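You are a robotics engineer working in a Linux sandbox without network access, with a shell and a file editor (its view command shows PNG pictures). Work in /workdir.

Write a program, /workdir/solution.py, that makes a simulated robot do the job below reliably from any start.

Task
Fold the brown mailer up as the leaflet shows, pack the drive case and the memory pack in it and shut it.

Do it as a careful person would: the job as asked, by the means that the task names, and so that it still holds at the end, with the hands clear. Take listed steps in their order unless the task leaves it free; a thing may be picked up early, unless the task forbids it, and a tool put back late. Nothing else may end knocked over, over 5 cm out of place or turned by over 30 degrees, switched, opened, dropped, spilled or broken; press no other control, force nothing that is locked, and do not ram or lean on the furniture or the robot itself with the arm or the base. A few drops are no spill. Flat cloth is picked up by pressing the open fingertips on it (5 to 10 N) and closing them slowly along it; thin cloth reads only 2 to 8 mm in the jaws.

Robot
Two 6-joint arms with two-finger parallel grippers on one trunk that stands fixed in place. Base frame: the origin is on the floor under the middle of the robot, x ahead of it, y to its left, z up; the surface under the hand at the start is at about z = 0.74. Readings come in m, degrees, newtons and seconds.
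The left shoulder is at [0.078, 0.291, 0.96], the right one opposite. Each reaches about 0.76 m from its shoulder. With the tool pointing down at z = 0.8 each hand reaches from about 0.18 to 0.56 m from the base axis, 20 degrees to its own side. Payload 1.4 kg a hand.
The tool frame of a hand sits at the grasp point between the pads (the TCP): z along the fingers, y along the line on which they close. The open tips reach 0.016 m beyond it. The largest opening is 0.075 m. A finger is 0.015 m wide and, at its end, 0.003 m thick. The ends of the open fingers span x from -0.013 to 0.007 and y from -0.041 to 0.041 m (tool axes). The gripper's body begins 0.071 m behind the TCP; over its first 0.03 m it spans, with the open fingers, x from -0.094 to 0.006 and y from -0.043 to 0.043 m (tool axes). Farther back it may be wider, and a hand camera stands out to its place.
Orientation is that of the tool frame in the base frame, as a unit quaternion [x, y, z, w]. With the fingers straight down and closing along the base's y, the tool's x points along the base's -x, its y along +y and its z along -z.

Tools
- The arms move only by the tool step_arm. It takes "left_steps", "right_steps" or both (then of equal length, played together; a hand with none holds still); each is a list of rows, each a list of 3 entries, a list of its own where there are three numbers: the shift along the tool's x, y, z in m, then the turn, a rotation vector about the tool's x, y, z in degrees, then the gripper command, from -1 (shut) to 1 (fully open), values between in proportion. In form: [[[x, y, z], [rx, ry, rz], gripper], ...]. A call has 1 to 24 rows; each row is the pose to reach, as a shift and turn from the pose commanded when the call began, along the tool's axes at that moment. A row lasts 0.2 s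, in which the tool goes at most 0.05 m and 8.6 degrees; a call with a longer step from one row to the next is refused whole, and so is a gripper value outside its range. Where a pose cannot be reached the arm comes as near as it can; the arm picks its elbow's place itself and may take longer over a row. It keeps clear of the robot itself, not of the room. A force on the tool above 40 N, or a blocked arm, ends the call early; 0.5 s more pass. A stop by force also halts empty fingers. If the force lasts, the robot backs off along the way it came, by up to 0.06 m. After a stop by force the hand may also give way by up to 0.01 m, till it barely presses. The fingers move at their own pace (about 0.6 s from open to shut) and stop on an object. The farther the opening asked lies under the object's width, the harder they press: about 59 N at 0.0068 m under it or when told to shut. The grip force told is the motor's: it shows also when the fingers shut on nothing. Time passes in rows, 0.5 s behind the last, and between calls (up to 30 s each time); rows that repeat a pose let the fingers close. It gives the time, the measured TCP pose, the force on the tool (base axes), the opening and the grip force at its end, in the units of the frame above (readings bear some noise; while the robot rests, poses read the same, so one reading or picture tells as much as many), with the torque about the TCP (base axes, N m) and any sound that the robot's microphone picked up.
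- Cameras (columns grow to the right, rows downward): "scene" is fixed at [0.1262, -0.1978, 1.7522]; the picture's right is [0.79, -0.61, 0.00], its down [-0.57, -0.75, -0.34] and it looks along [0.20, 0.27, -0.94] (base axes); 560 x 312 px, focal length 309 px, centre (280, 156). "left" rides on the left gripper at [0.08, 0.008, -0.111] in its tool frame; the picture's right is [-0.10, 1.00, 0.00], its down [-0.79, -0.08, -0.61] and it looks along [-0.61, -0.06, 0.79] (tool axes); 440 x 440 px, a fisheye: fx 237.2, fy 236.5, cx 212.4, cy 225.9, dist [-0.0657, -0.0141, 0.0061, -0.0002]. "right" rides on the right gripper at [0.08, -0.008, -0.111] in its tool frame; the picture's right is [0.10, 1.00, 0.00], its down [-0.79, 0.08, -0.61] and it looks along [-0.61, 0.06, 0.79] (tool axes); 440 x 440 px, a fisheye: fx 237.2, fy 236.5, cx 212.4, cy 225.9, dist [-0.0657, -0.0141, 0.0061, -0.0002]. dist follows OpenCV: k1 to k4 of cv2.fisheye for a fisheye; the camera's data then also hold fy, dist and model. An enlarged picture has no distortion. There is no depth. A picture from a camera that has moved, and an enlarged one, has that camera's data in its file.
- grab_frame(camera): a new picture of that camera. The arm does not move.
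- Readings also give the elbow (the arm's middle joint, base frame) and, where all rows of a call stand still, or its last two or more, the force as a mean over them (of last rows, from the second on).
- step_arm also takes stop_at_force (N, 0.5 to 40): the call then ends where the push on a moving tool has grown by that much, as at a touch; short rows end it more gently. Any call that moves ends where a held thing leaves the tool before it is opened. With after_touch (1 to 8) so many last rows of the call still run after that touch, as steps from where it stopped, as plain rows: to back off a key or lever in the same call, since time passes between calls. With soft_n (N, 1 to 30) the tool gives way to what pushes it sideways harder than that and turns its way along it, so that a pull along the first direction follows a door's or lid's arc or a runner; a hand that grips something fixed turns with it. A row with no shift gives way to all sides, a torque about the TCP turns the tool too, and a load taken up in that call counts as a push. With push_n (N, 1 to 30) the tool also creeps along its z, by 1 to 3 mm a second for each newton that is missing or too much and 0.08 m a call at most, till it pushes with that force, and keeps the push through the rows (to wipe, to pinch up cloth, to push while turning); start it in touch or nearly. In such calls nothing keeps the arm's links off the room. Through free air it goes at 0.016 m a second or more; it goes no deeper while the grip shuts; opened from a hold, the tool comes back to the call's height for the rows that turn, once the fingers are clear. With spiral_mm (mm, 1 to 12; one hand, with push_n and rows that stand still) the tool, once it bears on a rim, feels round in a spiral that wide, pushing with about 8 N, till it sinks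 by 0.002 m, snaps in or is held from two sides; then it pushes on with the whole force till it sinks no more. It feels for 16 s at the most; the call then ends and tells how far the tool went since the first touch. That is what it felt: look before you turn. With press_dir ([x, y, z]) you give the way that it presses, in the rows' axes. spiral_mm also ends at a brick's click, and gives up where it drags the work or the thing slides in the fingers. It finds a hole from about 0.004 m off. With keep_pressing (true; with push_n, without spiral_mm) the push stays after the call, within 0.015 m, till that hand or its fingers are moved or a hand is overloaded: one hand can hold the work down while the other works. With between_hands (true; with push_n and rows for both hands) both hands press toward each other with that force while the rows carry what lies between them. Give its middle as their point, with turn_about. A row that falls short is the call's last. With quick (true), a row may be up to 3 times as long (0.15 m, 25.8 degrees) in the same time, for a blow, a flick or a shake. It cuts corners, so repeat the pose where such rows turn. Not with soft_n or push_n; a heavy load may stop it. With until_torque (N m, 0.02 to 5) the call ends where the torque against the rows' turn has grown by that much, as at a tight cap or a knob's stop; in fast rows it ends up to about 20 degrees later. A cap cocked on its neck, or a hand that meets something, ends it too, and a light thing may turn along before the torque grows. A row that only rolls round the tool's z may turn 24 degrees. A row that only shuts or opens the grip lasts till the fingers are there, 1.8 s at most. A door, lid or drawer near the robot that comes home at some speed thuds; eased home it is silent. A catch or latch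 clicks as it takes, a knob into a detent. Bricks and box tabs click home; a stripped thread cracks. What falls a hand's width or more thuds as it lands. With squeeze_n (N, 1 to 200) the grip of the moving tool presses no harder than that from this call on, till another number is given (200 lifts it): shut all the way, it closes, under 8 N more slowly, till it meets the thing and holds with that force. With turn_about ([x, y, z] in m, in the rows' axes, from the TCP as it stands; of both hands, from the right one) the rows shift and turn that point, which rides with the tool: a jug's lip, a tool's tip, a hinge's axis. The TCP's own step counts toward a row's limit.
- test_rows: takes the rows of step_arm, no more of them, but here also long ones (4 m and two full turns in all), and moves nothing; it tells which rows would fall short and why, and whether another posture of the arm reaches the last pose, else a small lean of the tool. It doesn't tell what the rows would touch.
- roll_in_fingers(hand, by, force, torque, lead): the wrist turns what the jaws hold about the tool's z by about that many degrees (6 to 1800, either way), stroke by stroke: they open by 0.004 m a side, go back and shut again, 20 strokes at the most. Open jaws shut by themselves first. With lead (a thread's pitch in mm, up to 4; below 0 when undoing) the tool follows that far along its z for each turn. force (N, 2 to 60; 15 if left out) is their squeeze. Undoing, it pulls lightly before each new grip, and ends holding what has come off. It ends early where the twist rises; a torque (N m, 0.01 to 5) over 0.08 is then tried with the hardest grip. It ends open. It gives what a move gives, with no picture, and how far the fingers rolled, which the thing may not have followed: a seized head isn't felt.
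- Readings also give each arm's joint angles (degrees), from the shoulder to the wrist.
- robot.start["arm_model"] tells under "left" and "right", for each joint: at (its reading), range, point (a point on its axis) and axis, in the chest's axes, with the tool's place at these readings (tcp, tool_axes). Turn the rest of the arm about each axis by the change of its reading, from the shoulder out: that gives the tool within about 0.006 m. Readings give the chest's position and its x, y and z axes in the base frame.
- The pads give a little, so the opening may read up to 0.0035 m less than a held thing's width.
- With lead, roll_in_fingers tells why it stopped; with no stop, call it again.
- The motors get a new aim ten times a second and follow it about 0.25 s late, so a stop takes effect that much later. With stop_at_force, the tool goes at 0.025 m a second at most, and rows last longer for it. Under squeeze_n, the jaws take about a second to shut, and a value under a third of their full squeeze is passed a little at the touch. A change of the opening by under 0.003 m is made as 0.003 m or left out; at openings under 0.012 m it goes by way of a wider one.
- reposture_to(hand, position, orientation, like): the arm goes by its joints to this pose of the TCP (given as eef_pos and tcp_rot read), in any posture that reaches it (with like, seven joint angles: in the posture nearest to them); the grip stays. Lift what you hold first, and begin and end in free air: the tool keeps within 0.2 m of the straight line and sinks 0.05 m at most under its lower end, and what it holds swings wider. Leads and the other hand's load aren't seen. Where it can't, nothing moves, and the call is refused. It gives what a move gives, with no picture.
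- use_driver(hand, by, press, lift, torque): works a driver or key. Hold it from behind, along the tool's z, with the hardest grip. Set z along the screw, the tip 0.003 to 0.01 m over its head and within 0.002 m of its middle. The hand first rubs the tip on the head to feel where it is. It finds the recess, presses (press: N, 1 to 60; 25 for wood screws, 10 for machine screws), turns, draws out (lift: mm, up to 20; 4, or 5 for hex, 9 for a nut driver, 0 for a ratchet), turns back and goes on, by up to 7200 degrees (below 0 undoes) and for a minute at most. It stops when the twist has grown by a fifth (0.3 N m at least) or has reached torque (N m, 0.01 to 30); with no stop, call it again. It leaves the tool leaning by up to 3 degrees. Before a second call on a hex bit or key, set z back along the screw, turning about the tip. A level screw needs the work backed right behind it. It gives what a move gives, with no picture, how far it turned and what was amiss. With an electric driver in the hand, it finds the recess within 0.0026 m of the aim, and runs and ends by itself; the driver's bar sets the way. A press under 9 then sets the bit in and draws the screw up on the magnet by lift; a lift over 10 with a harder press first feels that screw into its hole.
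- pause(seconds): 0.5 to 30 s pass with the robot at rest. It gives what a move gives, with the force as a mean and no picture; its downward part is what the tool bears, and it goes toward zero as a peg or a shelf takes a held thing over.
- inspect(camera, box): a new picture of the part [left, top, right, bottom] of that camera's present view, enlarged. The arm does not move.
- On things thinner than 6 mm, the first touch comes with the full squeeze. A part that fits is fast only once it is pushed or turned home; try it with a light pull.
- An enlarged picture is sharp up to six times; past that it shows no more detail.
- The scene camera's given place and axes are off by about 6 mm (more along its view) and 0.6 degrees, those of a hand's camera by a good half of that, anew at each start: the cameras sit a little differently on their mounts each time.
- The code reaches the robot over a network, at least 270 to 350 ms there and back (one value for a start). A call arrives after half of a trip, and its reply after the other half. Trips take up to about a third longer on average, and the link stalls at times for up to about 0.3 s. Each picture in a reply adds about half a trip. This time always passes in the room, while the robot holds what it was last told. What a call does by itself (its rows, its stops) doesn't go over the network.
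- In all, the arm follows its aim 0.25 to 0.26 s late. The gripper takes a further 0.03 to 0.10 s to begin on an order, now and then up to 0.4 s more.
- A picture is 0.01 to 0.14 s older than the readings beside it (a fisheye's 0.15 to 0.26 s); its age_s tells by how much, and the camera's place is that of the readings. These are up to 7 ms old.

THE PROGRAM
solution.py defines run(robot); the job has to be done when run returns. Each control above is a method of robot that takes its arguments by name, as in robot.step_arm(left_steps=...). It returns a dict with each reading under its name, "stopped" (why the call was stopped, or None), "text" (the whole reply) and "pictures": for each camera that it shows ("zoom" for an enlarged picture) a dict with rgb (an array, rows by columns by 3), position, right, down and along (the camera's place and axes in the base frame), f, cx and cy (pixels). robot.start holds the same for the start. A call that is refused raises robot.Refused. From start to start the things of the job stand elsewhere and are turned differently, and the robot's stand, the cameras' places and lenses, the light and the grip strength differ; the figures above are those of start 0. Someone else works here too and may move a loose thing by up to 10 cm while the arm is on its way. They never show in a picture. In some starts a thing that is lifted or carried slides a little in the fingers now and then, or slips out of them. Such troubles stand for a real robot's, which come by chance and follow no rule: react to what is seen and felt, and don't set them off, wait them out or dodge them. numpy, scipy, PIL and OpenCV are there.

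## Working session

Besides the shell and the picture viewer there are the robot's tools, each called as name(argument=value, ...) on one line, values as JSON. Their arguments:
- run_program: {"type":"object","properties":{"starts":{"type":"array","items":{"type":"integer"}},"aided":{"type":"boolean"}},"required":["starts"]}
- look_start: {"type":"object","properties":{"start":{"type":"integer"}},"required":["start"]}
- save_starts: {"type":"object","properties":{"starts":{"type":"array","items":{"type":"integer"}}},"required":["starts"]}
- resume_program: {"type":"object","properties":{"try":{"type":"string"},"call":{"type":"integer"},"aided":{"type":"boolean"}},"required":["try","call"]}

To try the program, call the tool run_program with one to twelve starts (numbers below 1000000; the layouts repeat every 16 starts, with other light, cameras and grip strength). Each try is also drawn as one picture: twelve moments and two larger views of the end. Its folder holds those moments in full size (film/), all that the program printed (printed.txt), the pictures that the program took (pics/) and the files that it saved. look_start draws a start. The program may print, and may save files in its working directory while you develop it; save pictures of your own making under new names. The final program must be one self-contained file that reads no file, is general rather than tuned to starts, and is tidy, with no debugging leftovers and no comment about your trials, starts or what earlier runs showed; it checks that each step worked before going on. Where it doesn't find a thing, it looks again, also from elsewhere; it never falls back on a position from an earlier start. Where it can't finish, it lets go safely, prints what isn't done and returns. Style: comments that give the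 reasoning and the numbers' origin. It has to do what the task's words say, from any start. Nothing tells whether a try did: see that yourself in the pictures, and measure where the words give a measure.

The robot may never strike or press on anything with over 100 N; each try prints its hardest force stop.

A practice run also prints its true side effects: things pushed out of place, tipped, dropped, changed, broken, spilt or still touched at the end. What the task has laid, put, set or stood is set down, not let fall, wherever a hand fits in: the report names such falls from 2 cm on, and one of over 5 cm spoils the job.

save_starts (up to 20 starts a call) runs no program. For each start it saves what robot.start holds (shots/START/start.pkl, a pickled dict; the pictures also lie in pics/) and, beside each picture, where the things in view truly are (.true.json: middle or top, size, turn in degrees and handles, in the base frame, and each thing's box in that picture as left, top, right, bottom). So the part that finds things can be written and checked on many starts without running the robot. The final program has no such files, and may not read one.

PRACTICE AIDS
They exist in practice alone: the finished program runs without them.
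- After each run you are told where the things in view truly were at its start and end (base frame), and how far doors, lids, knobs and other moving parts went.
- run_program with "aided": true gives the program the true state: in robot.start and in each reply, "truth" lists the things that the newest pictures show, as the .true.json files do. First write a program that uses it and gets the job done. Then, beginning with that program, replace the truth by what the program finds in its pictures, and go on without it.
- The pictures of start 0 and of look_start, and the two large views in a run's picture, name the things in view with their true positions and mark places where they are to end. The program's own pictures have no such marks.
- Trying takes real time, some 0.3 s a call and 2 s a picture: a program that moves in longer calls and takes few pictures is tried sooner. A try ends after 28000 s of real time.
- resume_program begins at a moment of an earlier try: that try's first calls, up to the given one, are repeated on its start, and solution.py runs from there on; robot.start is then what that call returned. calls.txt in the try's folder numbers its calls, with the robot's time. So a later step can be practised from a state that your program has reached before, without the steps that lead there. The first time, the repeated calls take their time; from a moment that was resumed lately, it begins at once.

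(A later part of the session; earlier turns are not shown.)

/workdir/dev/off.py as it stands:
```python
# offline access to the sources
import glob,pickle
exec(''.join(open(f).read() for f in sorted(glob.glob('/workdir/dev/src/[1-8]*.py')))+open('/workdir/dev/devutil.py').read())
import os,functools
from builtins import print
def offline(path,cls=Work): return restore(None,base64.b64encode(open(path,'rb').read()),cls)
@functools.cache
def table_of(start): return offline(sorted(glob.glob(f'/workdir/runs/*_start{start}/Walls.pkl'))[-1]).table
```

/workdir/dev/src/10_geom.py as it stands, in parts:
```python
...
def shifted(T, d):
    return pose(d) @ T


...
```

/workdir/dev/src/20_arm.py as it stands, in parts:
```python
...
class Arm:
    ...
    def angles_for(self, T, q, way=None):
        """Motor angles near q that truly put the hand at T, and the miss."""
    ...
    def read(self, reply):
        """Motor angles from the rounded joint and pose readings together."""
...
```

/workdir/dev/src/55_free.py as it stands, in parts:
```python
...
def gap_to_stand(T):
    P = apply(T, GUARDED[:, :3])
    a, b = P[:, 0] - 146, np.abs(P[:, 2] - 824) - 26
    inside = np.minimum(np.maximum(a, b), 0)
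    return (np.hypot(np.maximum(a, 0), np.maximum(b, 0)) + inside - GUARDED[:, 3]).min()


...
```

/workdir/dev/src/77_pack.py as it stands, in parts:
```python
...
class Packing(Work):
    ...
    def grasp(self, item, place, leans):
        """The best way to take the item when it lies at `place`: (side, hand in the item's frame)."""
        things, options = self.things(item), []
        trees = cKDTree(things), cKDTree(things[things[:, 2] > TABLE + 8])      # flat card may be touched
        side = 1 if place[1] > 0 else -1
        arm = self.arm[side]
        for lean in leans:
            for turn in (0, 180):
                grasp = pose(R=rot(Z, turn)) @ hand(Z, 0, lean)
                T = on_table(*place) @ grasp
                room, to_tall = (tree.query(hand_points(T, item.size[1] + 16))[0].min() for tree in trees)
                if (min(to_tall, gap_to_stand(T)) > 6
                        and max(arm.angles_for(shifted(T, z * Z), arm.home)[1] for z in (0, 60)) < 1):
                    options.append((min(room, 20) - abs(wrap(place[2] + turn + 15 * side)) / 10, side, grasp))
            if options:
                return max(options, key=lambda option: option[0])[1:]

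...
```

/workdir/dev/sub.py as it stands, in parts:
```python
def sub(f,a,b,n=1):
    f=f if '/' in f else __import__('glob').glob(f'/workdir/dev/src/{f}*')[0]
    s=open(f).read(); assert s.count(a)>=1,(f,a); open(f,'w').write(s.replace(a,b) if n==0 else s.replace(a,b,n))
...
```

```bash
cd /workdir && cat dev/src/55_free.py dev/src/50_rig.py && cat dev/sub.py
```

```text
# ------------------------------------------------------------------ free air

# The hand's shape in the tool frame, from its stated sizes and its own camera's pictures.
# A finger is a blade: straight on the camera's side, sloping to the motor on the other.
FINGER = np.array([(x, y, z) for z in (16, 8, 0, -10, -20, -30, -40, -50, -60, -70)
                   for x, in grid((np.interp(z, (-50, -28, 16), (-94, -48, -5)), 6.5), step=14)
                   for y in (0, np.interp(z, (-62, -45, -16, 16), (30, 21, 8.7, 2.4)))])
HOUSING = [grid((-94, 6), (-48, 48), (-105, -71), step=20),         # the fingers' runners
           grid((-78, -10), (-34, 34), (-160, -105), step=24),      # the motor
           grid((-10, 70), (-8, 8), (-135, -118), step=20),         # the camera's stalk
           grid((70, 100), (-24, 24), (-138, -102), step=18)]       # the camera
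# Spheres (middle, radius) that the robot keeps clear of its own stand, as test_rows tells.
GUARDED = np.array([(86, 7, -121, 33), (30, 0, -128, 30), (-34, 0, -60, 85), (-35, 0, -155, 57),
                    (0, -32, 0, 35), (0, 32, 0, 35)], float)


def hand_parts(opening):
    finger = FINGER + opening / 2 * Y
    return [finger, finger * (1, -1, 1), *HOUSING]


def hand_points(T, opening):
    return apply(T, np.concatenate(hand_parts(opening)))


def forearm_points(arm, q, first=2):
    """Points along the middle of the forearm and the wrist, which are 38 mm thick about it."""
    T, joints, _ = arm.chain(q + arm.bend(q, arm.way, arm.error))
    line = apply(arm.foot(arm.error), [*joints[first:5], apply(T, (-44, 0, -150))])
    return along_edges([line], 25)[0]


def hide_arm(view, arm, T):
    """Mark the part of the picture that the arm, with its hand at T, covers."""
    mask, eye = np.zeros(view.open.shape, np.uint8), view.camera[:3, 3]
    for part in hand_parts(arm.opening):
        P = apply(T, part)
        if np.linalg.norm(P - eye, axis=1).min() > 30 and ((P - eye) @ view.camera[:3, 2]).min() > 0:
            cv2.fillConvexPoly(mask, cv2.convexHull(np.int32(view.project(P))), 1)
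    P = forearm_points(arm, arm.q, 1)
    for uv, away in zip(view.project(P), P - eye):
        if away @ view.camera[:3, 2] > 50:
            cv2.circle(mask, tuple(map(int, uv)), int(view.lens["f"] * 50 / np.linalg.norm(away)), 1, -1)
    view.open &= cv2.dilate(mask, np.ones((9, 9))) == 0


def gap_to_stand(T):
    P = apply(T, GUARDED[:, :3])
    a, b = P[:, 0] - 146, np.abs(P[:, 2] - 824) - 26
    inside = np.minimum(np.maximum(a, b), 0)
    return (np.hypot(np.maximum(a, 0), np.maximum(b, 0)) + inside - GUARDED[:, 3]).min()


def free_way(rig, arm, T, things, held=np.empty((0, 3)), wanted=22.0):
    """Poses that take the arm to T, `wanted` mm clear of the points `things` and of the robot.

    Near an end that is itself closer, the way only must not get any closer than that.
    """
    other = rig.arms[arm is rig.left]
    opening = max(arm.opening, 37.5 * (arm.grip + 1))
    solids = ((cKDTree(things), 0), (cKDTree(hand_points(other.goal, other.opening)), 12),
              (cKDTree(forearm_points(other, other.aim)), 45))

    def gaps(P, q):
        hand, links = np.r_[hand_points(P, opening), apply(P, held)], forearm_points(arm, q)
        near = [min(tree.query(hand, distance_upper_bound=110)[0].min(),
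                    tree.query(links, distance_upper_bound=150)[0].min() - 38) - radius
                for tree, radius in solids]
        return np.array([*near, gap_to_stand(P), hand[:, 2].min() - TABLE])

    ends = gaps(arm.goal, arm.aim), gaps(T, arm.angles_for(T, arm.aim)[0])
    needed, best = np.minimum(*ends) - 4, (-np.inf, None)
    detours = [np.array([back, out * arm.side, up]) for up in (0, 45, 90, 150, 220)
               for out in (0, 70, 150) for back in (0, -70)]
    for detour in sorted(detours, key=np.linalg.norm):
        level = max(arm.goal[2, 3], T[2, 3])
        stops = [shifted(P, detour + (level - P[2, 3]) * Z) for P in (arm.goal, T)]
        stops = [T] if not detour.any() else stops + [T]
        way, start, q = [], arm.goal, arm.aim
        for stop in stops:
            leg, q = swing(arm, start, q, stop)
            way, start = way + leg, stop
        worst = -np.inf if any(miss > 2 for *_, miss in way) else np.inf
        tips = np.array([P[:3, 3] for P, *_ in way])
        from_ends = np.linalg.norm(tips[:, None] - [arm.goal[:3, 3], T[:3, 3]], axis=2).min(1)
        for (P, q, _), mm in zip(way, from_ends):
            if worst < best[0]:
                break
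            worst = min(worst, (gaps(P, q) - np.minimum(needed + 0.1 * mm, wanted)).min())
        if best[1] is None or worst > best[0] + 1.5 or worst >= 0:
            best = worst, way
        if worst >= 0:
            break
    print("      way", arm.name, len(best[1]), round(best[0], 1), detour) if best[0] < 0 else None  # dbg
    require(best[0] > -8, f"the {arm.name} hand has no free way")
    return [P for P, *_ in best[1]]


def swing(arm, A, q, B, speed=24):
    """The way from pose A, at angles q, to pose B: the tips go straight, the joints turn evenly.

    Returns (pose, angles, miss) for each row, and the angles at B.
    """
    goal = arm.angles_for(B, q)[0]
    ends = [apply(P, TIP * Z) for P in (A, B)]

    def at(f):
        R = B[:3, :3] if f == 1 else arm.true_pose(q + (goal - q) * f)[:3, :3]
        return pose(ends[0] + (ends[1] - ends[0]) * f - TIP * R[:, 2], R)

    coarse = [at(f) for f in np.linspace(0, 1, 5)]
    n = 4 * max(max(mm / speed, deg / 7.5) for mm, deg in map(apart, coarse, coarse[1:]))
    rows = []
    for f in steps(0, 1, 1 / max(n, 1)):
        rows.append((at(f), *arm.angles_for(at(f), q + (goal - q) * f)))
    return rows, goal


# ------------------------------------------------------------------ moving

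DOWN = np.diag([-1.0, 1.0, -1.0])       # fingers straight down, camera toward the robot
NO_LOAD = np.zeros(3)
OPEN, SHUT = 1.0, -1.0


def grip_for(opening):
    return opening / 37.5 - 1


def hand(tip, heading, lean=0.0, toward=0.0):
    """Tool pose with the fingertips at `tip`.

    The camera looks toward `heading` (degrees about z); the fingers point down, and by `lean`
    degrees toward the direction `toward`.
    """
    R = rot(rot(Z, toward) @ -Y, lean) @ rot(Z, heading) @ DOWN
    return pose(np.asarray(tip, float) - TIP * R[:, 2], R)


def stroke(A, B, speed, turn=6.0):
    """Poses on the straight way from A to B, `speed` mm or `turn` degrees from row to row."""
    mm, deg = apart(A, B)
    n = max(1, int(np.ceil(max(mm / speed, deg / turn))))
    return [blend(A, B, (i + 1) / n) for i in range(n)]


class Rig:
    """Both arms, moved by true poses, and the cameras."""

    def __init__(self, robot):
        self.robot = robot
        self.left, self.right = self.arms = [Arm(n, robot.start) for n in ("left", "right")]
        self.clicks = 0
        self.carrying = None        # side, item and the hand's pose where it took that item
        self.scene = View(robot.start["pictures"]["scene"])
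        self.scene_fix = None       # sets that camera's stated pose right, once it has seen the blank
        self.take(robot.start)

    def send(self, commands, **options):
        """Play motor commands, {arm: [(angles, grip), ...]}; the shorter list waits at its end."""
        todo, length = dict(commands), max(map(len, commands.values()))
        done = 0
        while done < length:
            rows, origins, counts = self.rows(todo, done, length)
            self.take(self.robot.step_arm(**options, **{
                arm.name + "_steps": [[(D[:3, 3] / 1000).tolist(), (rotvec(D[:3, :3]) / DEG).tolist(), grip]
                                      for D, grip in ((inv(origins[arm]) @ T, g) for T, _, g in part)]
                for arm, part in rows.items()}))
            for arm, part in rows.items():
                arm.sent = arm.ideal_angles(*part[-1][:2], -0.2)[0]
            why = self.reply["stopped"] or ""
            if not why and "out of reach" not in self.reply["text"]:
                done = counts[-1]
                continue
            why = why or re.search(".*out of reach.*", self.reply["text"])[0]
            print("stopped:", why)  # dbg
            for arm in self.arms:       # a stop makes the measured poses the commanded ones
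                todo.setdefault(arm, [(arm.sent, arm.grip)])
                arm.sent = arm.q.copy()
            if "left the tool" not in why or self.carrying:
                for arm in self.arms:
                    arm.aim, arm.goal, arm.load = arm.q.copy(), arm.true_pose(), NO_LOAD
                raise Failed(why)
            # Card that only brushed both open fingers counts as a held thing: just go on.
            done = ([done] + counts)[int(re.search(r"row (\d+)", why)[1]) - 1]

    @staticmethod
    def rows(commands, first, length):
        """Up to 24 rows within the limits of 50 mm and 8.6 degrees, from command `first` on.

        Also returns the poses they begin from and, for each row, how many commands it completes.
        """
        origins = {arm: arm.chain(arm.sent)[0] for arm in commands}
        rows, counts, last = {arm: [] for arm in commands}, [], dict(origins)
        for i in range(first, min(length, first + 24)):
            now = {arm: c[min(i, len(c) - 1)] for arm, c in commands.items()}
            ends = {arm: arm.chain(q)[0] for arm, (q, _) in now.items()}
            n = max(len(stroke(last[arm], ends[arm], 48, 8.3)) for arm in now)
            for arm, (q, grip) in now.items():
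                rows[arm] += [(blend(last[arm], ends[arm], (k + 1) / n), q, float(grip)) for k in range(n)]
            counts, last = counts + [i] * (n - 1) + [i + 1], ends
        return {arm: part[:24] for arm, part in rows.items()}, origins, counts[:24]

    def take(self, reply):
        self.reply = reply
        heard = re.search(r"heard: .*", reply["text"])
        if heard:
            print(heard[0])  # dbg
            self.clicks += heard[0].count("click")
        for arm in self.arms:
            arm.read(reply)

    def move(self, paths, **options):
        """Take each arm through its waypoints: poses, or (pose, load) or (pose, load, grip)."""
        commands, before = {}, {arm: dict(vars(arm)) for arm in paths}
        for arm, path in paths.items():
            commands[arm] = []
            for point in path:
                T, load, arm.grip = (*point, arm.grip)[:3] if isinstance(point, tuple) \
                    else (point, NO_LOAD, arm.grip)
                q, miss = arm.command_for(T, load)
                if miss > 5:
                    for other, state in before.items():
                        vars(other).update(state)
                    raise Failed(f"the {arm.name} hand does not reach {T[:3, 3].round()}")
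                commands[arm].append((np.clip(q, arm.low, arm.high), arm.grip))
        return self.send(commands, **options)

    def settle(self, arm):
        """In free air: nudge the joints that stuck short of their aim."""
        for _ in range(3):
            off = np.linalg.norm(arm.tip_error())
            require(off < 12, f"something is in the {arm.name} hand's way")     # friction explains 7 mm
            if off < 0.8:
                return
            short = arm.aim - arm.q
            way = np.where(np.abs(short) > 0.05 * DEG, np.sign(short), 0)
            q = np.where(way == 0, arm.sent, np.where(
                way == arm.way, arm.sent + short, arm.aim + 0.8 * arm.FRICTION * way))
            arm.way = np.where(way == 0, arm.way, way)
            arm.aim = arm.angles_for(arm.goal, arm.aim)[0]
            self.send({arm: [(q, arm.grip)]})

    def look(self, arm):
        """A picture from a hand's camera, with the calibrated pose of that camera."""
        reply = self.robot.grab_frame(camera=arm.name)
        saw(reply)  # dbg
        view = View(reply["pictures"][arm.name])
        view.arm, view.q = arm, arm.ideal_angles(view.camera @ inv(arm.mount), arm.q, -0.2)[0]
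        view.way = np.tanh((arm.sent - view.q) / 0.002)
        T = arm.loaded_pose() if arm.load.any() else arm.true_pose(view.q, view.way)
        view.camera = T @ arm.camera_seat()
        for each in self.arms:
            hide_arm(view, each, T if each is arm else each.true_pose())
        return view

    def overview(self, P=None):
        """A picture from the scene camera, enlarged to what surrounds the points P."""
        if P is None:
            reply = self.robot.grab_frame(camera="scene")
        else:
            uv, size = self.scene.project(P), self.scene.light.shape[::-1]
            low, high = np.clip(uv.min(0) - 22, 0, np.subtract(size, 60)), np.clip(uv.max(0) + 22, 60, size)
            reply = self.robot.inspect(camera="scene", box=[int(c) for c in (*low, *high)])
        saw(reply)  # dbg
        view = View(reply["pictures"]["scene" if P is None else "zoom"])
        if self.scene_fix is not None:
            view.camera = self.scene_fix @ view.camera
        for arm in self.arms:
            hide_arm(view, arm, arm.true_pose())
        return view


def sub(f,a,b,n=1):
    f=f if '/' in f else __import__('glob').glob(f'/workdir/dev/src/{f}*')[0]
    s=open(f).read(); assert s.count(a)>=1,(f,a); open(f,'w').write(s.replace(a,b) if n==0 else s.replace(a,b,n))
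def cut(f,a,b,new):
    """replace from the text a up to (not including) the text b (None: the end)"""
    f=f if '/' in f else __import__('glob').glob(f'/workdir/dev/src/{f}*')[0]
    s=open(f).read(); i=s.index(a); j=len(s) if b is None else s.index(b,i+1); open(f,'w').write(s[:i]+new+s[j:])
```

```bash
cd /workdir && cat dev/src/74_sides.py dev/src/78_lid.py
```

```text
# ------------------------------------------------------------------ ears and side walls

class Sides(Work):
    """Leaflet, steps 3 to 5, first on the left and then on the right."""

    def pinch_front(self, side):
        """Take the standing front wall from above; that holds the mailer and keeps the wall up."""
        T = self.box.hand(side, (-54.5, 57, 40), -90, 31, -90)
        over = T @ pose(-60 * Z)
        self.rig.move({self.arm[side]: self.reach(side, over, grip_for(56)) + [over] + stroke(over, T, 12)
                       + [(T, NO_LOAD, SHUT)] * 6})
        self.pinched(side, "the front wall")

    def ear_finger(self, wall, side, deg, clear=0.0):
        """Shut fingers against the outside of an ear that is folded by `deg`."""
        ear, along = (wall + " ear", side), np.interp(deg, (85, 125), (126, 133))
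        spot = (-82 if wall == "front" else 69, side * along, -4 - clear)
        at = apply(self.box.panel_poses({ear: deg}, np.eye(4))[ear], spot) * (1, side, 1)
        if wall == "front":
            return self.box.hand(side, at, -85, 46, -80)
        return self.box.hand(side, at, np.interp(deg, (0, 118, 146), (-12, 32, 46)), 50,
                             np.interp(deg, (0, 118, 146), (-100, -56, -42)))

    def fold_ear(self, wall, side, top):
        rig, arm = self.rig, self.arm[side]
        now = self.box.fold[wall + " ear", side]

        def push(deg):
            T, ahead = (self.ear_finger(wall, side, deg, c) for c in (0, -1))
            return T, 1.6 * (ahead - T)[:3, 3]

        first = self.ear_finger(wall, side, now, 14)
        before = shifted(first, self.way(side, (0, 45, 35)))
        rig.move({arm: self.reach(side, before, SHUT) + stroke(before, first, 15)})
        rig.move({arm: [push(a) for a in steps(now, top, 8)] + [push(top)]})
        self.dwell(5)
        note(self, arm, 'dwelt')  # dbg
        path = [self.ear_finger(wall, side, a) for a in steps(top, 75, 12)]
        rig.move({arm: path + stroke(path[-1], shifted(path[-1], self.way(side, (0, 65, 55))), 20)})

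    def nudge_lid(self, side):
        """Push the lid upright by a wing, so that the back wall stands as steep as it can."""
        beside, behind, ahead = (self.box.hand(side, (u, v, 122), 0, 55, -90)
                                 for u, v in ((105, 165), (105, 108), (48, 108)))
        back = blend(ahead, behind, 0.6)
        self.rig.move({self.arm[side]: self.reach(side, beside, SHUT) + stroke(beside, behind, 20)
                       + stroke(behind, ahead, 8) + stroke(ahead, back, 6) + stroke(back, beside, 20)})

    def side_hand(self, side, v, z, opening, lean):
        """Fingers across a side wall, the end of the outer one's pad at (v, z)."""
        T = self.box.hand(side, (-22, v, z), 0, lean, -90, (0, opening / 2, TIP))
        tip = apply(T, (0, side * opening / 2, TIP))
        R = rot(self.way(1, -Y), np.interp(v, (105, 145), (18, 0)))     # keeps the motor off the lid
        return pose(tip - R @ tip, R) @ T

    def side_rows(self, side, rows):
        """Waypoints from rows of (v, z, opening, lean, push along v, push along z)."""
        return [(self.side_hand(side, *row[:4]), self.way(side, (0, *row[4:])), grip_for(row[2]))
                for row in rows]

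    def get_under_side(self, side):
        """Slide the shut fingers along the table till they are under the outer wall."""
        first = self.side_hand(side, 238, 6, 0, 50)
        over = shifted(first, 60 * Z)
        self.rig.move({self.arm[side]: self.reach(side, over, SHUT) + stroke(over, first, 15) + self.side_rows(
            side, [(v, 6, 0, 50, np.interp(v, (150, 180), (-2, 0)), 0) for v in steps(238, 150, 11)])})

    def raise_side(self, side):
        """Push the outer wall upright."""
        rows = []
        for a in steps(8, 92, 7):
            (v, z), (dv, dz) = polar(53, a), polar(1, a + 90)
            rows.append((93 + v - 4 * dv, 1.4 + z - 4 * dz, 0, 53, 2.5 * dv, 2.5 * dz))
        self.rig.move({self.arm[side]: self.side_rows(side, rows)})
        self.dwell(3)

    def roll_side(self, side):
        """One finger rolls the inner wall over the ears and down while the other keeps the outer up."""
        rig, arm = self.rig, self.arm[side]

        def by_inner(v, z, opening, lean, *push):
            dv, dz = polar(opening, -lean)
            return (v + dv, z + dz, opening, lean, *push)

        first = 86 + 0.65 * (self.box.fold["top", side] + self.box.fold["inner", side])
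        v, z = polar(17, first)
        rig.move({arm: self.side_rows(side, [by_inner(*row, 55, -2, lift) for *row, lift in (
            (96, 60, 6, 1.3), (96, 68, 14, 1.3), (95, 74, 22, 1.3), (93 + v, 62.6 + z, 30, 1), (93 + v, 62.6 + z, 30, 0.5))])})
        note(self, arm, 'up', (0, -side * arm.opening / 2, TIP))  # dbg
        over = []
        for a in steps(first, 215, 7):
            r, lean = np.interp(a, (first, 180), (17, 22)), np.interp(a, (120, 160, 215), (55, 40, 0))
            v, z = polar(r, a)
            opening = max(30 * (a < 170), (np.interp(a, (160, 190), (7, 0.5)) - v) / np.cos(lean * DEG))
            dv, dz = polar(np.interp(a - first, (0, 25), (2.5, 150 / r)), a + 88)
            over.append(by_inner(93 + v, 62.6 + z, opening, lean, min(dv, -1), dz))
        for i in range(0, len(over), 3):
            rig.move({arm: self.side_rows(side, over[i:i + 3])})
            note(self, arm, i, (0, -side * arm.opening / 2, TIP))  # dbg
        self.box.fold.update({("top", side): 55, ("inner", side): 45})      # if it were let go now

    def clamp_side(self, side):
        """Reach down both faces of the rolled wall and squeeze; gripped higher up, the tabs jam on the floor."""
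        rig, arm = self.rig, self.arm[side]
        deep = self.side_hand(side, 95, 17, 32, 0)
        for force in (1.5, 3, 4.5):
            rig.move({arm: [(T, -force * Z, grip_for(32)) for T in stroke(arm.goal, deep, 6) + [deep] * 2]})
            note(self, arm, 'deep', (0, side * arm.opening / 2, TIP))  # dbg
            rig.move({arm: [(self.side_hand(side, 95, 17, g, 0), -Z, SHUT) for g in (24, 15, 9, 9, 9)]})
            note(self, arm, f'shut {arm.opening}')  # dbg
            if 7 < arm.opening < 10.5:      # three layers of card
                return
        raise Failed("the side wall did not close round the ears")

    def click_tabs(self, side):
        """Push the inner wall down in a loosened grip, and rock it till its tabs find their slots."""
        rig, arm, heard = self.rig, self.arm[side], self.rig.clicks

        def rocked(deg, torque, force):
            T = self.side_hand(side, 95 + 0.8 * deg, 17, 9 + 0.8 * deg, -deg)
            return T, np.r_[-force * Z, torque * side * self.way(1, X)]

        rig.move({arm: [rocked(0, 0, f) for f in (0, 0, 5, 10, 15, 20)]}, squeeze_n=18)
        for deg, torque in ((1, 0.5), (2, 0.9), (4, 1.0), (6, 1.0), (9, 1.0)):
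            rig.move({arm: [rocked(deg, torque, 20)] * 2})
            note(self, arm, deg)  # dbg
            if rig.clicks > heard:
                break
        rig.move({arm: [rocked(0, torque * f, 20 * f) for f in (0.7, 0.4, 0, 0)]})
        rig.move({arm: [arm.goal] * 2}, squeeze_n=200)

    def secure(self, side):
        """Hold the mailer on the bench: the right hand by the front wall, the left by its finished side."""
        if self.holder is self.arm[side]:
            return
        if self.holder:             # the left hand has just closed its side and is still shut on it
            self.let_go(-side, 70)
        elif side < 0:
            self.stand_by(1)
            if self.again:
                self.review("front", ("outer", 1))
            self.pinch_front(side)
        else:
            self.review(("outer", -1))
            self.go(side, self.side_hand(side, 104, 85, 32, 0), grip_for(32))
            self.rig.move({self.arm[side]: [self.side_hand(side, 104, z, 32, 0) for z in steps(85, 45, 10)]})
            self.clamp_side(side)
        self.look({"front": 90, "back": 88})
        self.hold(side)
        self.carry(BENCH)
        self.press(side, 12.5 - 1.5 * side)
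        self.review("back", ("back ear", -side), ("front ear", -side))

    def fold_ears(self, side):
        box = self.box
        self.secure(-side)
        for wall, top in (("back", 146), ("front", 134)):
            ear = wall + " ear", side
            if box.fold[ear] < 60:      # an ear that the finger has kept hold of rests at 82 to 85 degrees
                self.fold_ear(wall, side, top)
                self.look({ear: 83, "back": 86})
                require(box.fold[ear] > 60, "an ear did not stay folded")

    def close_side(self, side):
        rig, box = self.rig, self.box
        self.secure(-side)
        if side > 0:
            self.nudge_lid(side)
            self.review("back", ("inner", side))
            self.get_under_side(side)
        else:                       # this side lies flat, so the mailer is tipped to let the finger under it
            flat = rig.left.goal
            high = self.tipped(np.array([0, 94, 0]), -12, 0) @ flat
            rig.move({rig.left: [flat] + stroke(flat, high, 12, 3)})
            self.get_under_side(side)
            rig.move({rig.left: stroke(high, flat, 12, 2)})
            self.press(1, 12)
            self.look({("outer", side): 28})
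            require(box.fold["outer", side] > 12, "the finger did not get under the side")
        self.raise_side(side)
        self.look({("outer", side): 90})
        require(box.fold["outer", side] > 75, "the side wall did not come up")
        heard = rig.clicks
        self.roll_side(side)
        for _ in range(3):
            self.clamp_side(side)
            self.click_tabs(side)
            if rig.clicks > heard:
                box.fold.update({("outer", side): 90, ("top", side): 81, ("inner", side): 99})
                return
        raise Failed("the tabs did not click")

    def press_ridges(self):
        """Press both ridges level, which takes the tabs fully into their slots, and see that the sides hold."""
        if not self.again:
            for side in self.arm:
                self.let_go(side, 70)
        self.review(("outer", 1), ("outer", -1))
        require(all(self.box.fold["outer", side] > 80 for side in self.arm), "a side has come open")
        self.box.fold.update({("outer", side): 90 for side in self.arm})
        for side in self.arm:
            self.hold_ridge(side, 20)
        self.dwell(5)
        note(self, self.rig.left, 'dwelt')  # dbg
        for side in self.arm:
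            self.rise(side, 40)
        for side in self.arm:
            self.stand_by(side)
        self.look({"lid": 0})


# ------------------------------------------------------------------ the lid

class Lid(Work):
    """Leaflet, steps 6 and 7.

    The lid has no catch: it stays shut because the flap springs against the front wall. So the
    flap is never folded by more than it takes to get it in, and the wings just to a right angle.
    """
    UPRIGHT = Mailer((0, 0, 0)).panel_poses({"back": 90}, np.eye(4))["lid"]
    HELD = 45       # the folded flap's angle while a hand holds the mailer by it: clear of the wings
    # The way in, with the fingertips astride lid and flap: their angles, the opening, the hand's
    # roll, and the force downward and toward the lid that the two creases then take.
    ROOF = np.array([(16, 52, 64, 0, 0, 0), (19, 68, 64, -4, 1.4, 0), (23, 90, 62, -8, 2.5, 0.8),
                     (25, 108, 58, -10, 3.2, 1.5), (27, 117, 51, -10, 3.5, 1.3), (34, 117, 48.5, 0, 3.2, 0),
                     (45, 117, 47, 13, 2.4, 0), (56, 117, 47, 20, 2.1, 0), (66, 115, 48, 26, 2.1, 0)])

    def on_lid(self, T):
        """Carry a pose given for the upright lid along to where the lid leans."""
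        return self.box.panel_poses()["lid"] @ inv(self.box.frame @ self.UPRIGHT) @ T

    def pinch_lid(self, side):
        """Take the upright lid by one wing, with the fingertips reaching past the wing's crease."""
        T = self.on_lid(self.box.hand(side, (54, 66, 108), -90, 77, -90))
        before = shifted(T, self.way(side, (0, 85, 20)))
        self.rig.move({self.arm[side]: self.reach(side, before, grip_for(44)) + stroke(before, T, 15)
                       + [(T, NO_LOAD, SHUT)] * 6})
        self.pinched(side, "the lid")

    def bend(self, arm, at, first, last, force, most, lead=20):
        """Push a panel round its crease; at(angle) gives the pose, the way to push and the grip.

        The arm is as soft as the card, so the command stays just ahead of the angle that the
        hand has truly reached, and the force grows as long as the hand trails.
        """
        reached = aim = first
        for _ in range(int(abs(last - first) / lead) + 12):
            goal = min(last, max(aim, reached + lead))
            self.push(arm, [(T, force * way, grip) for T, way, grip in map(at, steps(aim, goal, 8))])
            aim = goal
            tips, way = [apply(at(a)[0], TIP * Z) for a in (aim, aim - 10)], at(aim - 5)[1]
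            lag = (tips[0] - apply(arm.loaded_pose(), TIP * Z)) @ way
            reached = aim - 10 * lag / ((tips[0] - tips[1]) @ way)
            if (aim == last and reached > last - 4) or (force >= most and (aim == last or aim - reached > lead)):
                break
            force = np.clip(force + min(0.25 * lag, 1.2), 1, most)
        note(self, arm, f'bent {aim:.0f} {reached:.0f} F{force:.1f}')  # dbg

    def steer(self, arm, legs, most=3):
        """Go through lists of (pose, force, grip); between them, add the force that was missing."""
        extra = np.zeros(3)
        for leg in legs:
            self.rig.move({arm: [(T, force + extra, grip) for T, force, grip in leg]})
            lag = apply(arm.goal, TIP * Z) - apply(arm.loaded_pose(), TIP * Z)
            extra = np.clip(extra + 0.2 * lag, -most, most)
            note(self, arm, f'{lag}')  # dbg

    def flap_hand(self, side, lid, flap):
        """A hand on the faces of the flap; the right one leans more, so that both fit there."""
        upright = Mailer(self.box.place).panel_poses({"back": 90})["flap"]
        T = self.box.hand(side, (54, 25, 182), -90, 50 - 5 * side, -90)
        return self.box.panel_poses({"lid": lid, "flap": flap})["flap"] @ inv(upright) @ T

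    def pinch_flap(self, side, flap):
        T = self.flap_hand(side, 0, flap)
        before = T @ pose(-70 * Z)
        self.rig.move({self.arm[side]: self.reach(side, before, grip_for(50)) + [before] + stroke(before, T, 15)
                       + [(T, NO_LOAD, SHUT)] * 6})
        self.pinched(side, "the flap")

    def fold_flap(self, top=110):
        """One hand holds the lid and the other rolls the flap over.

        The wrist rolls by about 85 degrees at most, so for the rest both hands tip the lid back.
        """
        rig, left, right = self.rig, self.rig.left, self.rig.right
        if self.again:
            self.review("lid", "flap")
        self.go(-1, self.box.hand(-1, (0, 200, 150), -60, 40, -90))
        self.pinch_lid(1)
        self.look({"lid": 0})
        self.hold(1)
        now, upright = min(self.box.fold["flap"], self.HELD), left.goal
        self.pinch_flap(-1, now)

        def roll(angles):
            tips = [self.tipped(55 * X, 0, -np.interp(a, (60, top), (0, 27))) for a in angles]
            rig.move({left: [(T @ upright, -2 * Z) for T in tips],
                      right: [T @ self.flap_hand(-1, 0, a) for T, a in zip(tips, angles)]})

        roll([*steps(now, 60, 7), *steps(60, top, 4)])
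        self.dwell(4)
        note(self, right, 'dwelt'); note(self, left, truth_of(rig.reply).get('brown mailer', {}).get('tilt'))  # dbg
        roll(steps(top, self.HELD, 4))
        self.box.fold["flap"] = self.HELD
        self.pinched(-1, "the flap")
        self.hand_over(-1)

    def hand_over(self, side):
        """This hand, which has the flap, holds the mailer from now on."""
        if self.holder:
            self.let_go(-side, 90)
        self.look({"lid": 0, "flap": self.HELD})
        self.hold(side)
        self.press(side, 7)

    def take_flap(self, side):
        if self.holder is not self.arm[side]:
            if not self.holder:
                self.look({"lid": 0, "flap": 60})
            self.pinch_flap(side, self.HELD)
            self.hand_over(side)

    def straddle(self, side, ahead, past, opening):
        """An open hand astride a wing; its near pad ends `ahead` of the lid, `past` the wing's crease."""
        return self.on_lid(self.box.hand(side, (54 - ahead, 82 - past, 106), -90, np.interp(past, (-20, 35), (62, 80)),
                                         -90, (0, -opening / 2, TIP)))

    def wing_hand(self, side, deg, final, clear=0.0):
        """Pose, way to push and grip; from 125 degrees on, the hand goes straight in, 1 mm a degree."""
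        arc = min(deg, 125)
        (out, ahead), (back, behind) = polar(41, arc), polar(1, arc - 90)
        off = clear + np.interp(deg, (0, 90, 125), (6, 3, 1.4))
        past, ahead = deg - arc - out - off * back, ahead + off * behind
        ahead = np.interp(deg, (125, 150), (ahead, final - 1.4))
        opening = np.interp(deg, (100, 125, 150), (56, 42, final))
        T = self.straddle(side, ahead, past, opening)
        way = self.straddle(side, ahead - behind * (deg < 125), past + back, opening) - T
        return T, unit(way[:3, 3]), grip_for(opening)

    def fold_wing(self, side):
        """Fold a wing till it and the lid fit between jaws 31 mm apart; it springs back to 88 degrees."""
        arm, wing, final = self.arm[side], ("wing", side), 31
        self.take_flap(-side)
        first, _, grip = self.wing_hand(side, 0, final, 16)
        before = first @ pose(-25 * Z)
        self.rig.move({arm: self.reach(side, before, grip) + stroke(before, first, 15)
                       + [first, self.wing_hand(side, 0, final, 6)[0]]})
        self.bend(arm, lambda a: self.wing_hand(side, a, final), 0, 150, 3, 8)
        self.push(arm, [(arm.goal, NO_LOAD, arm.grip)] * 2)
        self.dwell(6)
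        note(self, arm, f'dwelt {arm.opening}')  # dbg
        self.push(arm, [(self.straddle(side, *row), NO_LOAD, grip_for(row[2])) for row in (
            (final, 48, final + 2), (45, 48, 52), *((60, past, 70) for past in (46, 40, 20, 0, -25, -50)))])
        self.look({"lid": 0, "flap": self.HELD, wing: 87})
        require(self.box.fold[wing] > 70, "a wing did not stay folded")

    def lean_lid(self):
        """Draw the lid forward by the flap, so that it stays leaning, and let go."""
        left = self.rig.left

        def lean(a, force):
            P = self.box.panel_poses({"lid": a})["lid"]
            along = min(7, force / np.tan(max(a, 1) * DEG))     # with this the load is downward only
            return self.flap_hand(1, a, np.interp(a, (20, 38), (46, 35))), force * P[:3, 2] - along * P[:3, 0], SHUT

        stops = (0, 12, 22, 30, 38, 38)
        self.steer(left, [[lean(a, min(2.4, 0.5 + a / 6)) for a in steps(p, q, 3)] for p, q in zip(stops, stops[1:])])
        self.dwell(6)
        T = lean(22, 0)[0]
        self.rig.move({left: [lean(a, (a - 22) / 8) for a in steps(38, 22, 3)]
                       + [(T, NO_LOAD, grip_for(g)) for g in (12, 24, 36, 36)] + stroke(T, T @ pose(-55 * Z), 15)})

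    def roof_row(self, k, above=0.0):
        """The waypoint at row k of ROOF; the near fingertip is 42 mm down the flap."""
        lid, flap, opening, roll, down, back = (np.interp(k, range(len(self.ROOF)), c) for c in self.ROOF.T)
        # A lid that has been down before rests lower, and the way begins lower by as much.
        lower = max(min(lid, 27) + self.box.fold["lid"] - 23 - lid, 0) if self.again else 0
        at = apply(self.box.panel_poses({"lid": lid + lower, "flap": flap})["flap"], (219.5 + 42, 15, 0))
        R = self.box.hand(1, 0 * Z, -90, 36, -90, roll=roll + lower)[:3, :3]
        return pose(at + above * Z - R @ (0, -opening / 2, TIP), R), self.way(1, (back, 0, -down)), grip_for(opening)

    def tuck_flap(self):
        """Bring the lid down with the flap bent under it, till the flap is inside the front wall."""
        first = self.roof_row(0, 30)
        self.rig.move({self.rig.left: self.reach(1, first[0], first[2]) + [first]
                       + [self.roof_row(0, h) for h in steps(30, 0, 7)]})
        self.steer(self.rig.left, [[self.roof_row(k) for k in steps(row, row + 1, 0.25)]
                                   for row in range(len(self.ROOF) - 1)])

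    def lid_hand(self, deg, opening=68, roll=-7):
        """The left hand's far pad on the lid: its pose, the way to push and the grip."""
        lid = self.box.panel_poses({"lid": deg})["lid"]
        R = self.box.hand(1, 0 * Z, -90, 36, -90, roll=roll)[:3, :3]
        return pose(apply(lid, (181.5, 18, 0)) - R @ (0, opening / 2, TIP), R), lid[:3, 2], grip_for(opening)

    def press_shut(self):
        """Take the near finger off the flap and push the lid home with the far one."""
        rig, left = self.rig, self.rig.left
        rows = [self.lid_hand(67, 48, roll) for roll in steps(26, 0, 6)]
        rows += [self.lid_hand(68, g, (48 - g) / 3) for g in steps(48, 68, 4)]
        rig.move({left: [(T, -3.5 * Z, grip) for T, _, grip in rows]})
        self.bend(left, self.lid_hand, 68, 92, 4, 10, 10)
        rig.move({left: [(left.goal, -8 * Z)]})
        self.dwell(8)
        note(self, left, 'dwelt')  # dbg
        rig.move({left: [(left.goal, -3 * Z), left.goal] + stroke(left.goal, shifted(left.goal, 70 * Z), 8)})

    def shut(self):
        box = self.box
        if self.again:
            self.look({"lid": 0.6 * box.fold["lid"], "flap": 60})
        if box.fold["lid"] < 14:
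            self.take_flap(1)
            self.holder = None
        self.hold_ridge(-1, 18)
        if box.fold["lid"] < 14:
            self.lean_lid()
            box.fold["lid"] = 20
        box.fold["flap"] = 54
        self.review("lid")
        require(box.fold["lid"] > 14, "the lid did not stay leaning")
        self.tuck_flap()
        self.look({"lid": 66, "flap": 115})
        require(box.fold["lid"] > 58 and box.fold["flap"] > 95, "the flap did not go in")
        self.press_shut()
        box.fold.update(lid=90, flap=90)
        self.rise(-1, 40)
        for side in self.arm:
            self.stand_by(side)
        self.dwell(5)
        self.review("lid", "flap")
        require(box.fold["lid"] > 84, "the lid does not stay shut")
```

```bash
cd /workdir && export OMP_NUM_THREADS=1 && python3 - <<'E'
exec(open('dev/sub.py').read())
sub('77','''                if (min(to_tall, gap_to_stand(T)) > 6
                        and max(arm.angles_for(shifted(T, z * Z), arm.home)[1] for z in (0, 60)) < 1):''','''                lifts = [shifted(T, z * Z) for z in (0, 30, 60)]
                if to_tall > 6 and all(gap_to_stand(P) > 4 and arm.angles_for(P, arm.home)[1] < 1 for P in lifts):''')
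E
cat dev/dry.py | head -80; nproc
```

```text
# kinematic dry run of the whole job on a saved layout
import sys,json,time
exec(open('/workdir/dev/off.py').read())
import builtins
def dry(s,parts=(0,1,2,3)):
    st=pickle.load(open(f'/workdir/shots/{s}/start.pkl','rb')); st.setdefault('text','')
    T={}
    for f in glob.glob(f'/workdir/shots/{s}/pics/*.true.json'):
        d=json.load(open(f)); T.update({t['name']:t for t in (d['things'] if isinstance(d,dict) else d)})
    tp=lambda n,o=0:np.r_[np.array(T[n]['centre'][:2])*1000,T[n]['yaw']+o]
    class Rb:
        start=st
        def pause(**k): return None
    rig=Rig(Rb); rig.take=lambda r:None; rig.reply={}
    for a in rig.arms: a.goal=a.true_pose()
    box=Mailer(tp('brown mailer',90))
    ex,ey,eyaw,lx=LAY[s]; F=on_table(ex,ey,eyaw); p=Plan()
    table=Table.__new__(Table); table.plan=p; table.top=p.cover([rectangle(0,700,-460,460)],F); table.inside=p.distance(~table.top)
    table.leaflet=p.distance(p.cover([rectangle(lx,lx+180,-230,210)],F)); table.points=np.concatenate([apply(F,[(lx+155*f,y,255*f) for y in range(-230,211,12)]) for f in np.linspace(0,1,22)])
    job=Job(rig); job.box,job.table=box,table; items=job.items
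    if os.environ.get('CAL'):
        for a,b in zip(rig.arms,offline(os.environ['CAL']).rig.arms): a.error=b.error; a.goal=a.true_pose()
    for i in items: i.place=tp(i.name); i.find=(lambda i:lambda *a:((box.place if i.place is None else i.place).copy(),1))(i)
    leaf=cKDTree(table.points); worst={}
    def move(paths,**o):
        f=sys._getframe(1); name=f.f_code.co_name
        if name in ('push','go','come_down','bend','steer'): name=f.f_back.f_code.co_name+'>'+name
        for k in range(max(map(len,paths.values()))):
            for arm,path in paths.items():
                if k>=len(path): continue
                pt=path[k]; Tt,load,arm.grip=(*pt,arm.grip)[:3] if isinstance(pt,tuple) else (pt,NO_LOAD,arm.grip)
                q,miss=arm.command_for(Tt,load); arm.q=arm.aim.copy(); arm.sent=q; arm.opening=37.5*(arm.grip+1); arm.force=np.zeros(3); arm.torque=np.zeros(3)
                H=hand_points(Tt,arm.opening); oth=rig.arms[arm is rig.left]
                m=dict(miss=-miss+1,leaf=min(leaf.query(H)[0].min(),leaf.query(forearm_points(arm,arm.aim))[0].min()-38)-12,stand=gap_to_stand(arm.chain(q)[0])-2,hand=cKDTree(hand_points(oth.goal,oth.opening)).query(H)[0].min()-20)
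                if name not in ('pick','set_down','shift','lay_on_table','put','run','through'): m['item']=cKDTree(np.concatenate([[(0,0,0)]]+[i.points() for i in items if i.place is not None])).query(H)[0].min()-10
                for kk,v in m.items():
                    if v<0: key=f'{name}/{arm.name[0]}/{kk}'; worst[key]=min(worst.get(key,0),round(v))
    rig.move=move; Sides.clamp_side=lambda s,side:move({s.arm[side]:[s.side_hand(side,95,17,g,0) for g in (32,9)]}); ct=Sides.click_tabs; job.click_tabs=lambda side:(ct(job,side),setattr(rig,'clicks',rig.clicks+1)); rig.settle=lambda *a,**k:None; rig.look=lambda a:None
    park(rig,*rig.arms)
    fp=job.flat_place(); P0=[i.place.copy() for i in items]
    job.make_room()
    moved=[f'{i.name[:3]}->{i.place.round()}' for i,q in zip(items,P0) if np.abs(i.place-q).max()>1]
    for _,f,*a in job.agenda()[1:]: f(*a)
    builtins.print(s,fp[0],*moved,worst)
LAY={0:(215,80,4,455),1:(250,-60,8,465),2:(272,-20,1,470),3:(222,-45,2,445),4:(278,0,7,465),5:(335,-60,-3,430),6:(240,-135,-2,465),7:(182,0,0,455),8:(352,-45,-1,465),9:(160,-110,-6,465),10:(170,25,0,460),11:(230,0,2,470),12:(305,-45,-1,470),13:(175,50,0,465),14:(150,20,2,470),15:(155,-80,-6,465)}
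def require(c,m):
    if not c and ('room' in m or 'gets at' in m or 'free way' in m): builtins.print('REQ',m,[sys._getframe(k).f_code.co_name for k in (2,3,4)])
def print(*a,**k): pass
dump_item=note=keep=in_box=item_error=print
def look(self,e=None):
    self.track(); self.box.fold.update(e or {})
Work.look=look; Packing.holds=Packing.search=lambda *a:None
if __name__=='__main__':
    for s in sys.argv[1:]: dry(int(s))
1
```

```bash
cd /workdir && export OMP_NUM_THREADS=1 && time python3 dev/dry.py 14 12 15 2 9 13 10 7
```

```text
14 335 mem->[ 332. -380.   10.] {}
12 390 mem->[ 488. -356.   10.] dri->[572. 244. 110.] {'get_under_side/r/item': -2}
15 335 {}
2 380 mem->[ 512. -368.  190.] dri->[536. 328. 170.] {}
9 340 dri->[296. 292. -10.] {}
13 345 mem->[ 320. -308.   70.] {}
10 340 mem->[ 308. -284.   70.] {}
7 345 mem->[ 320. -296.  250.] dri->[308. 292. -10.] {}
real	1m30.388s
user	1m30.312s
sys	0m0.056s
```

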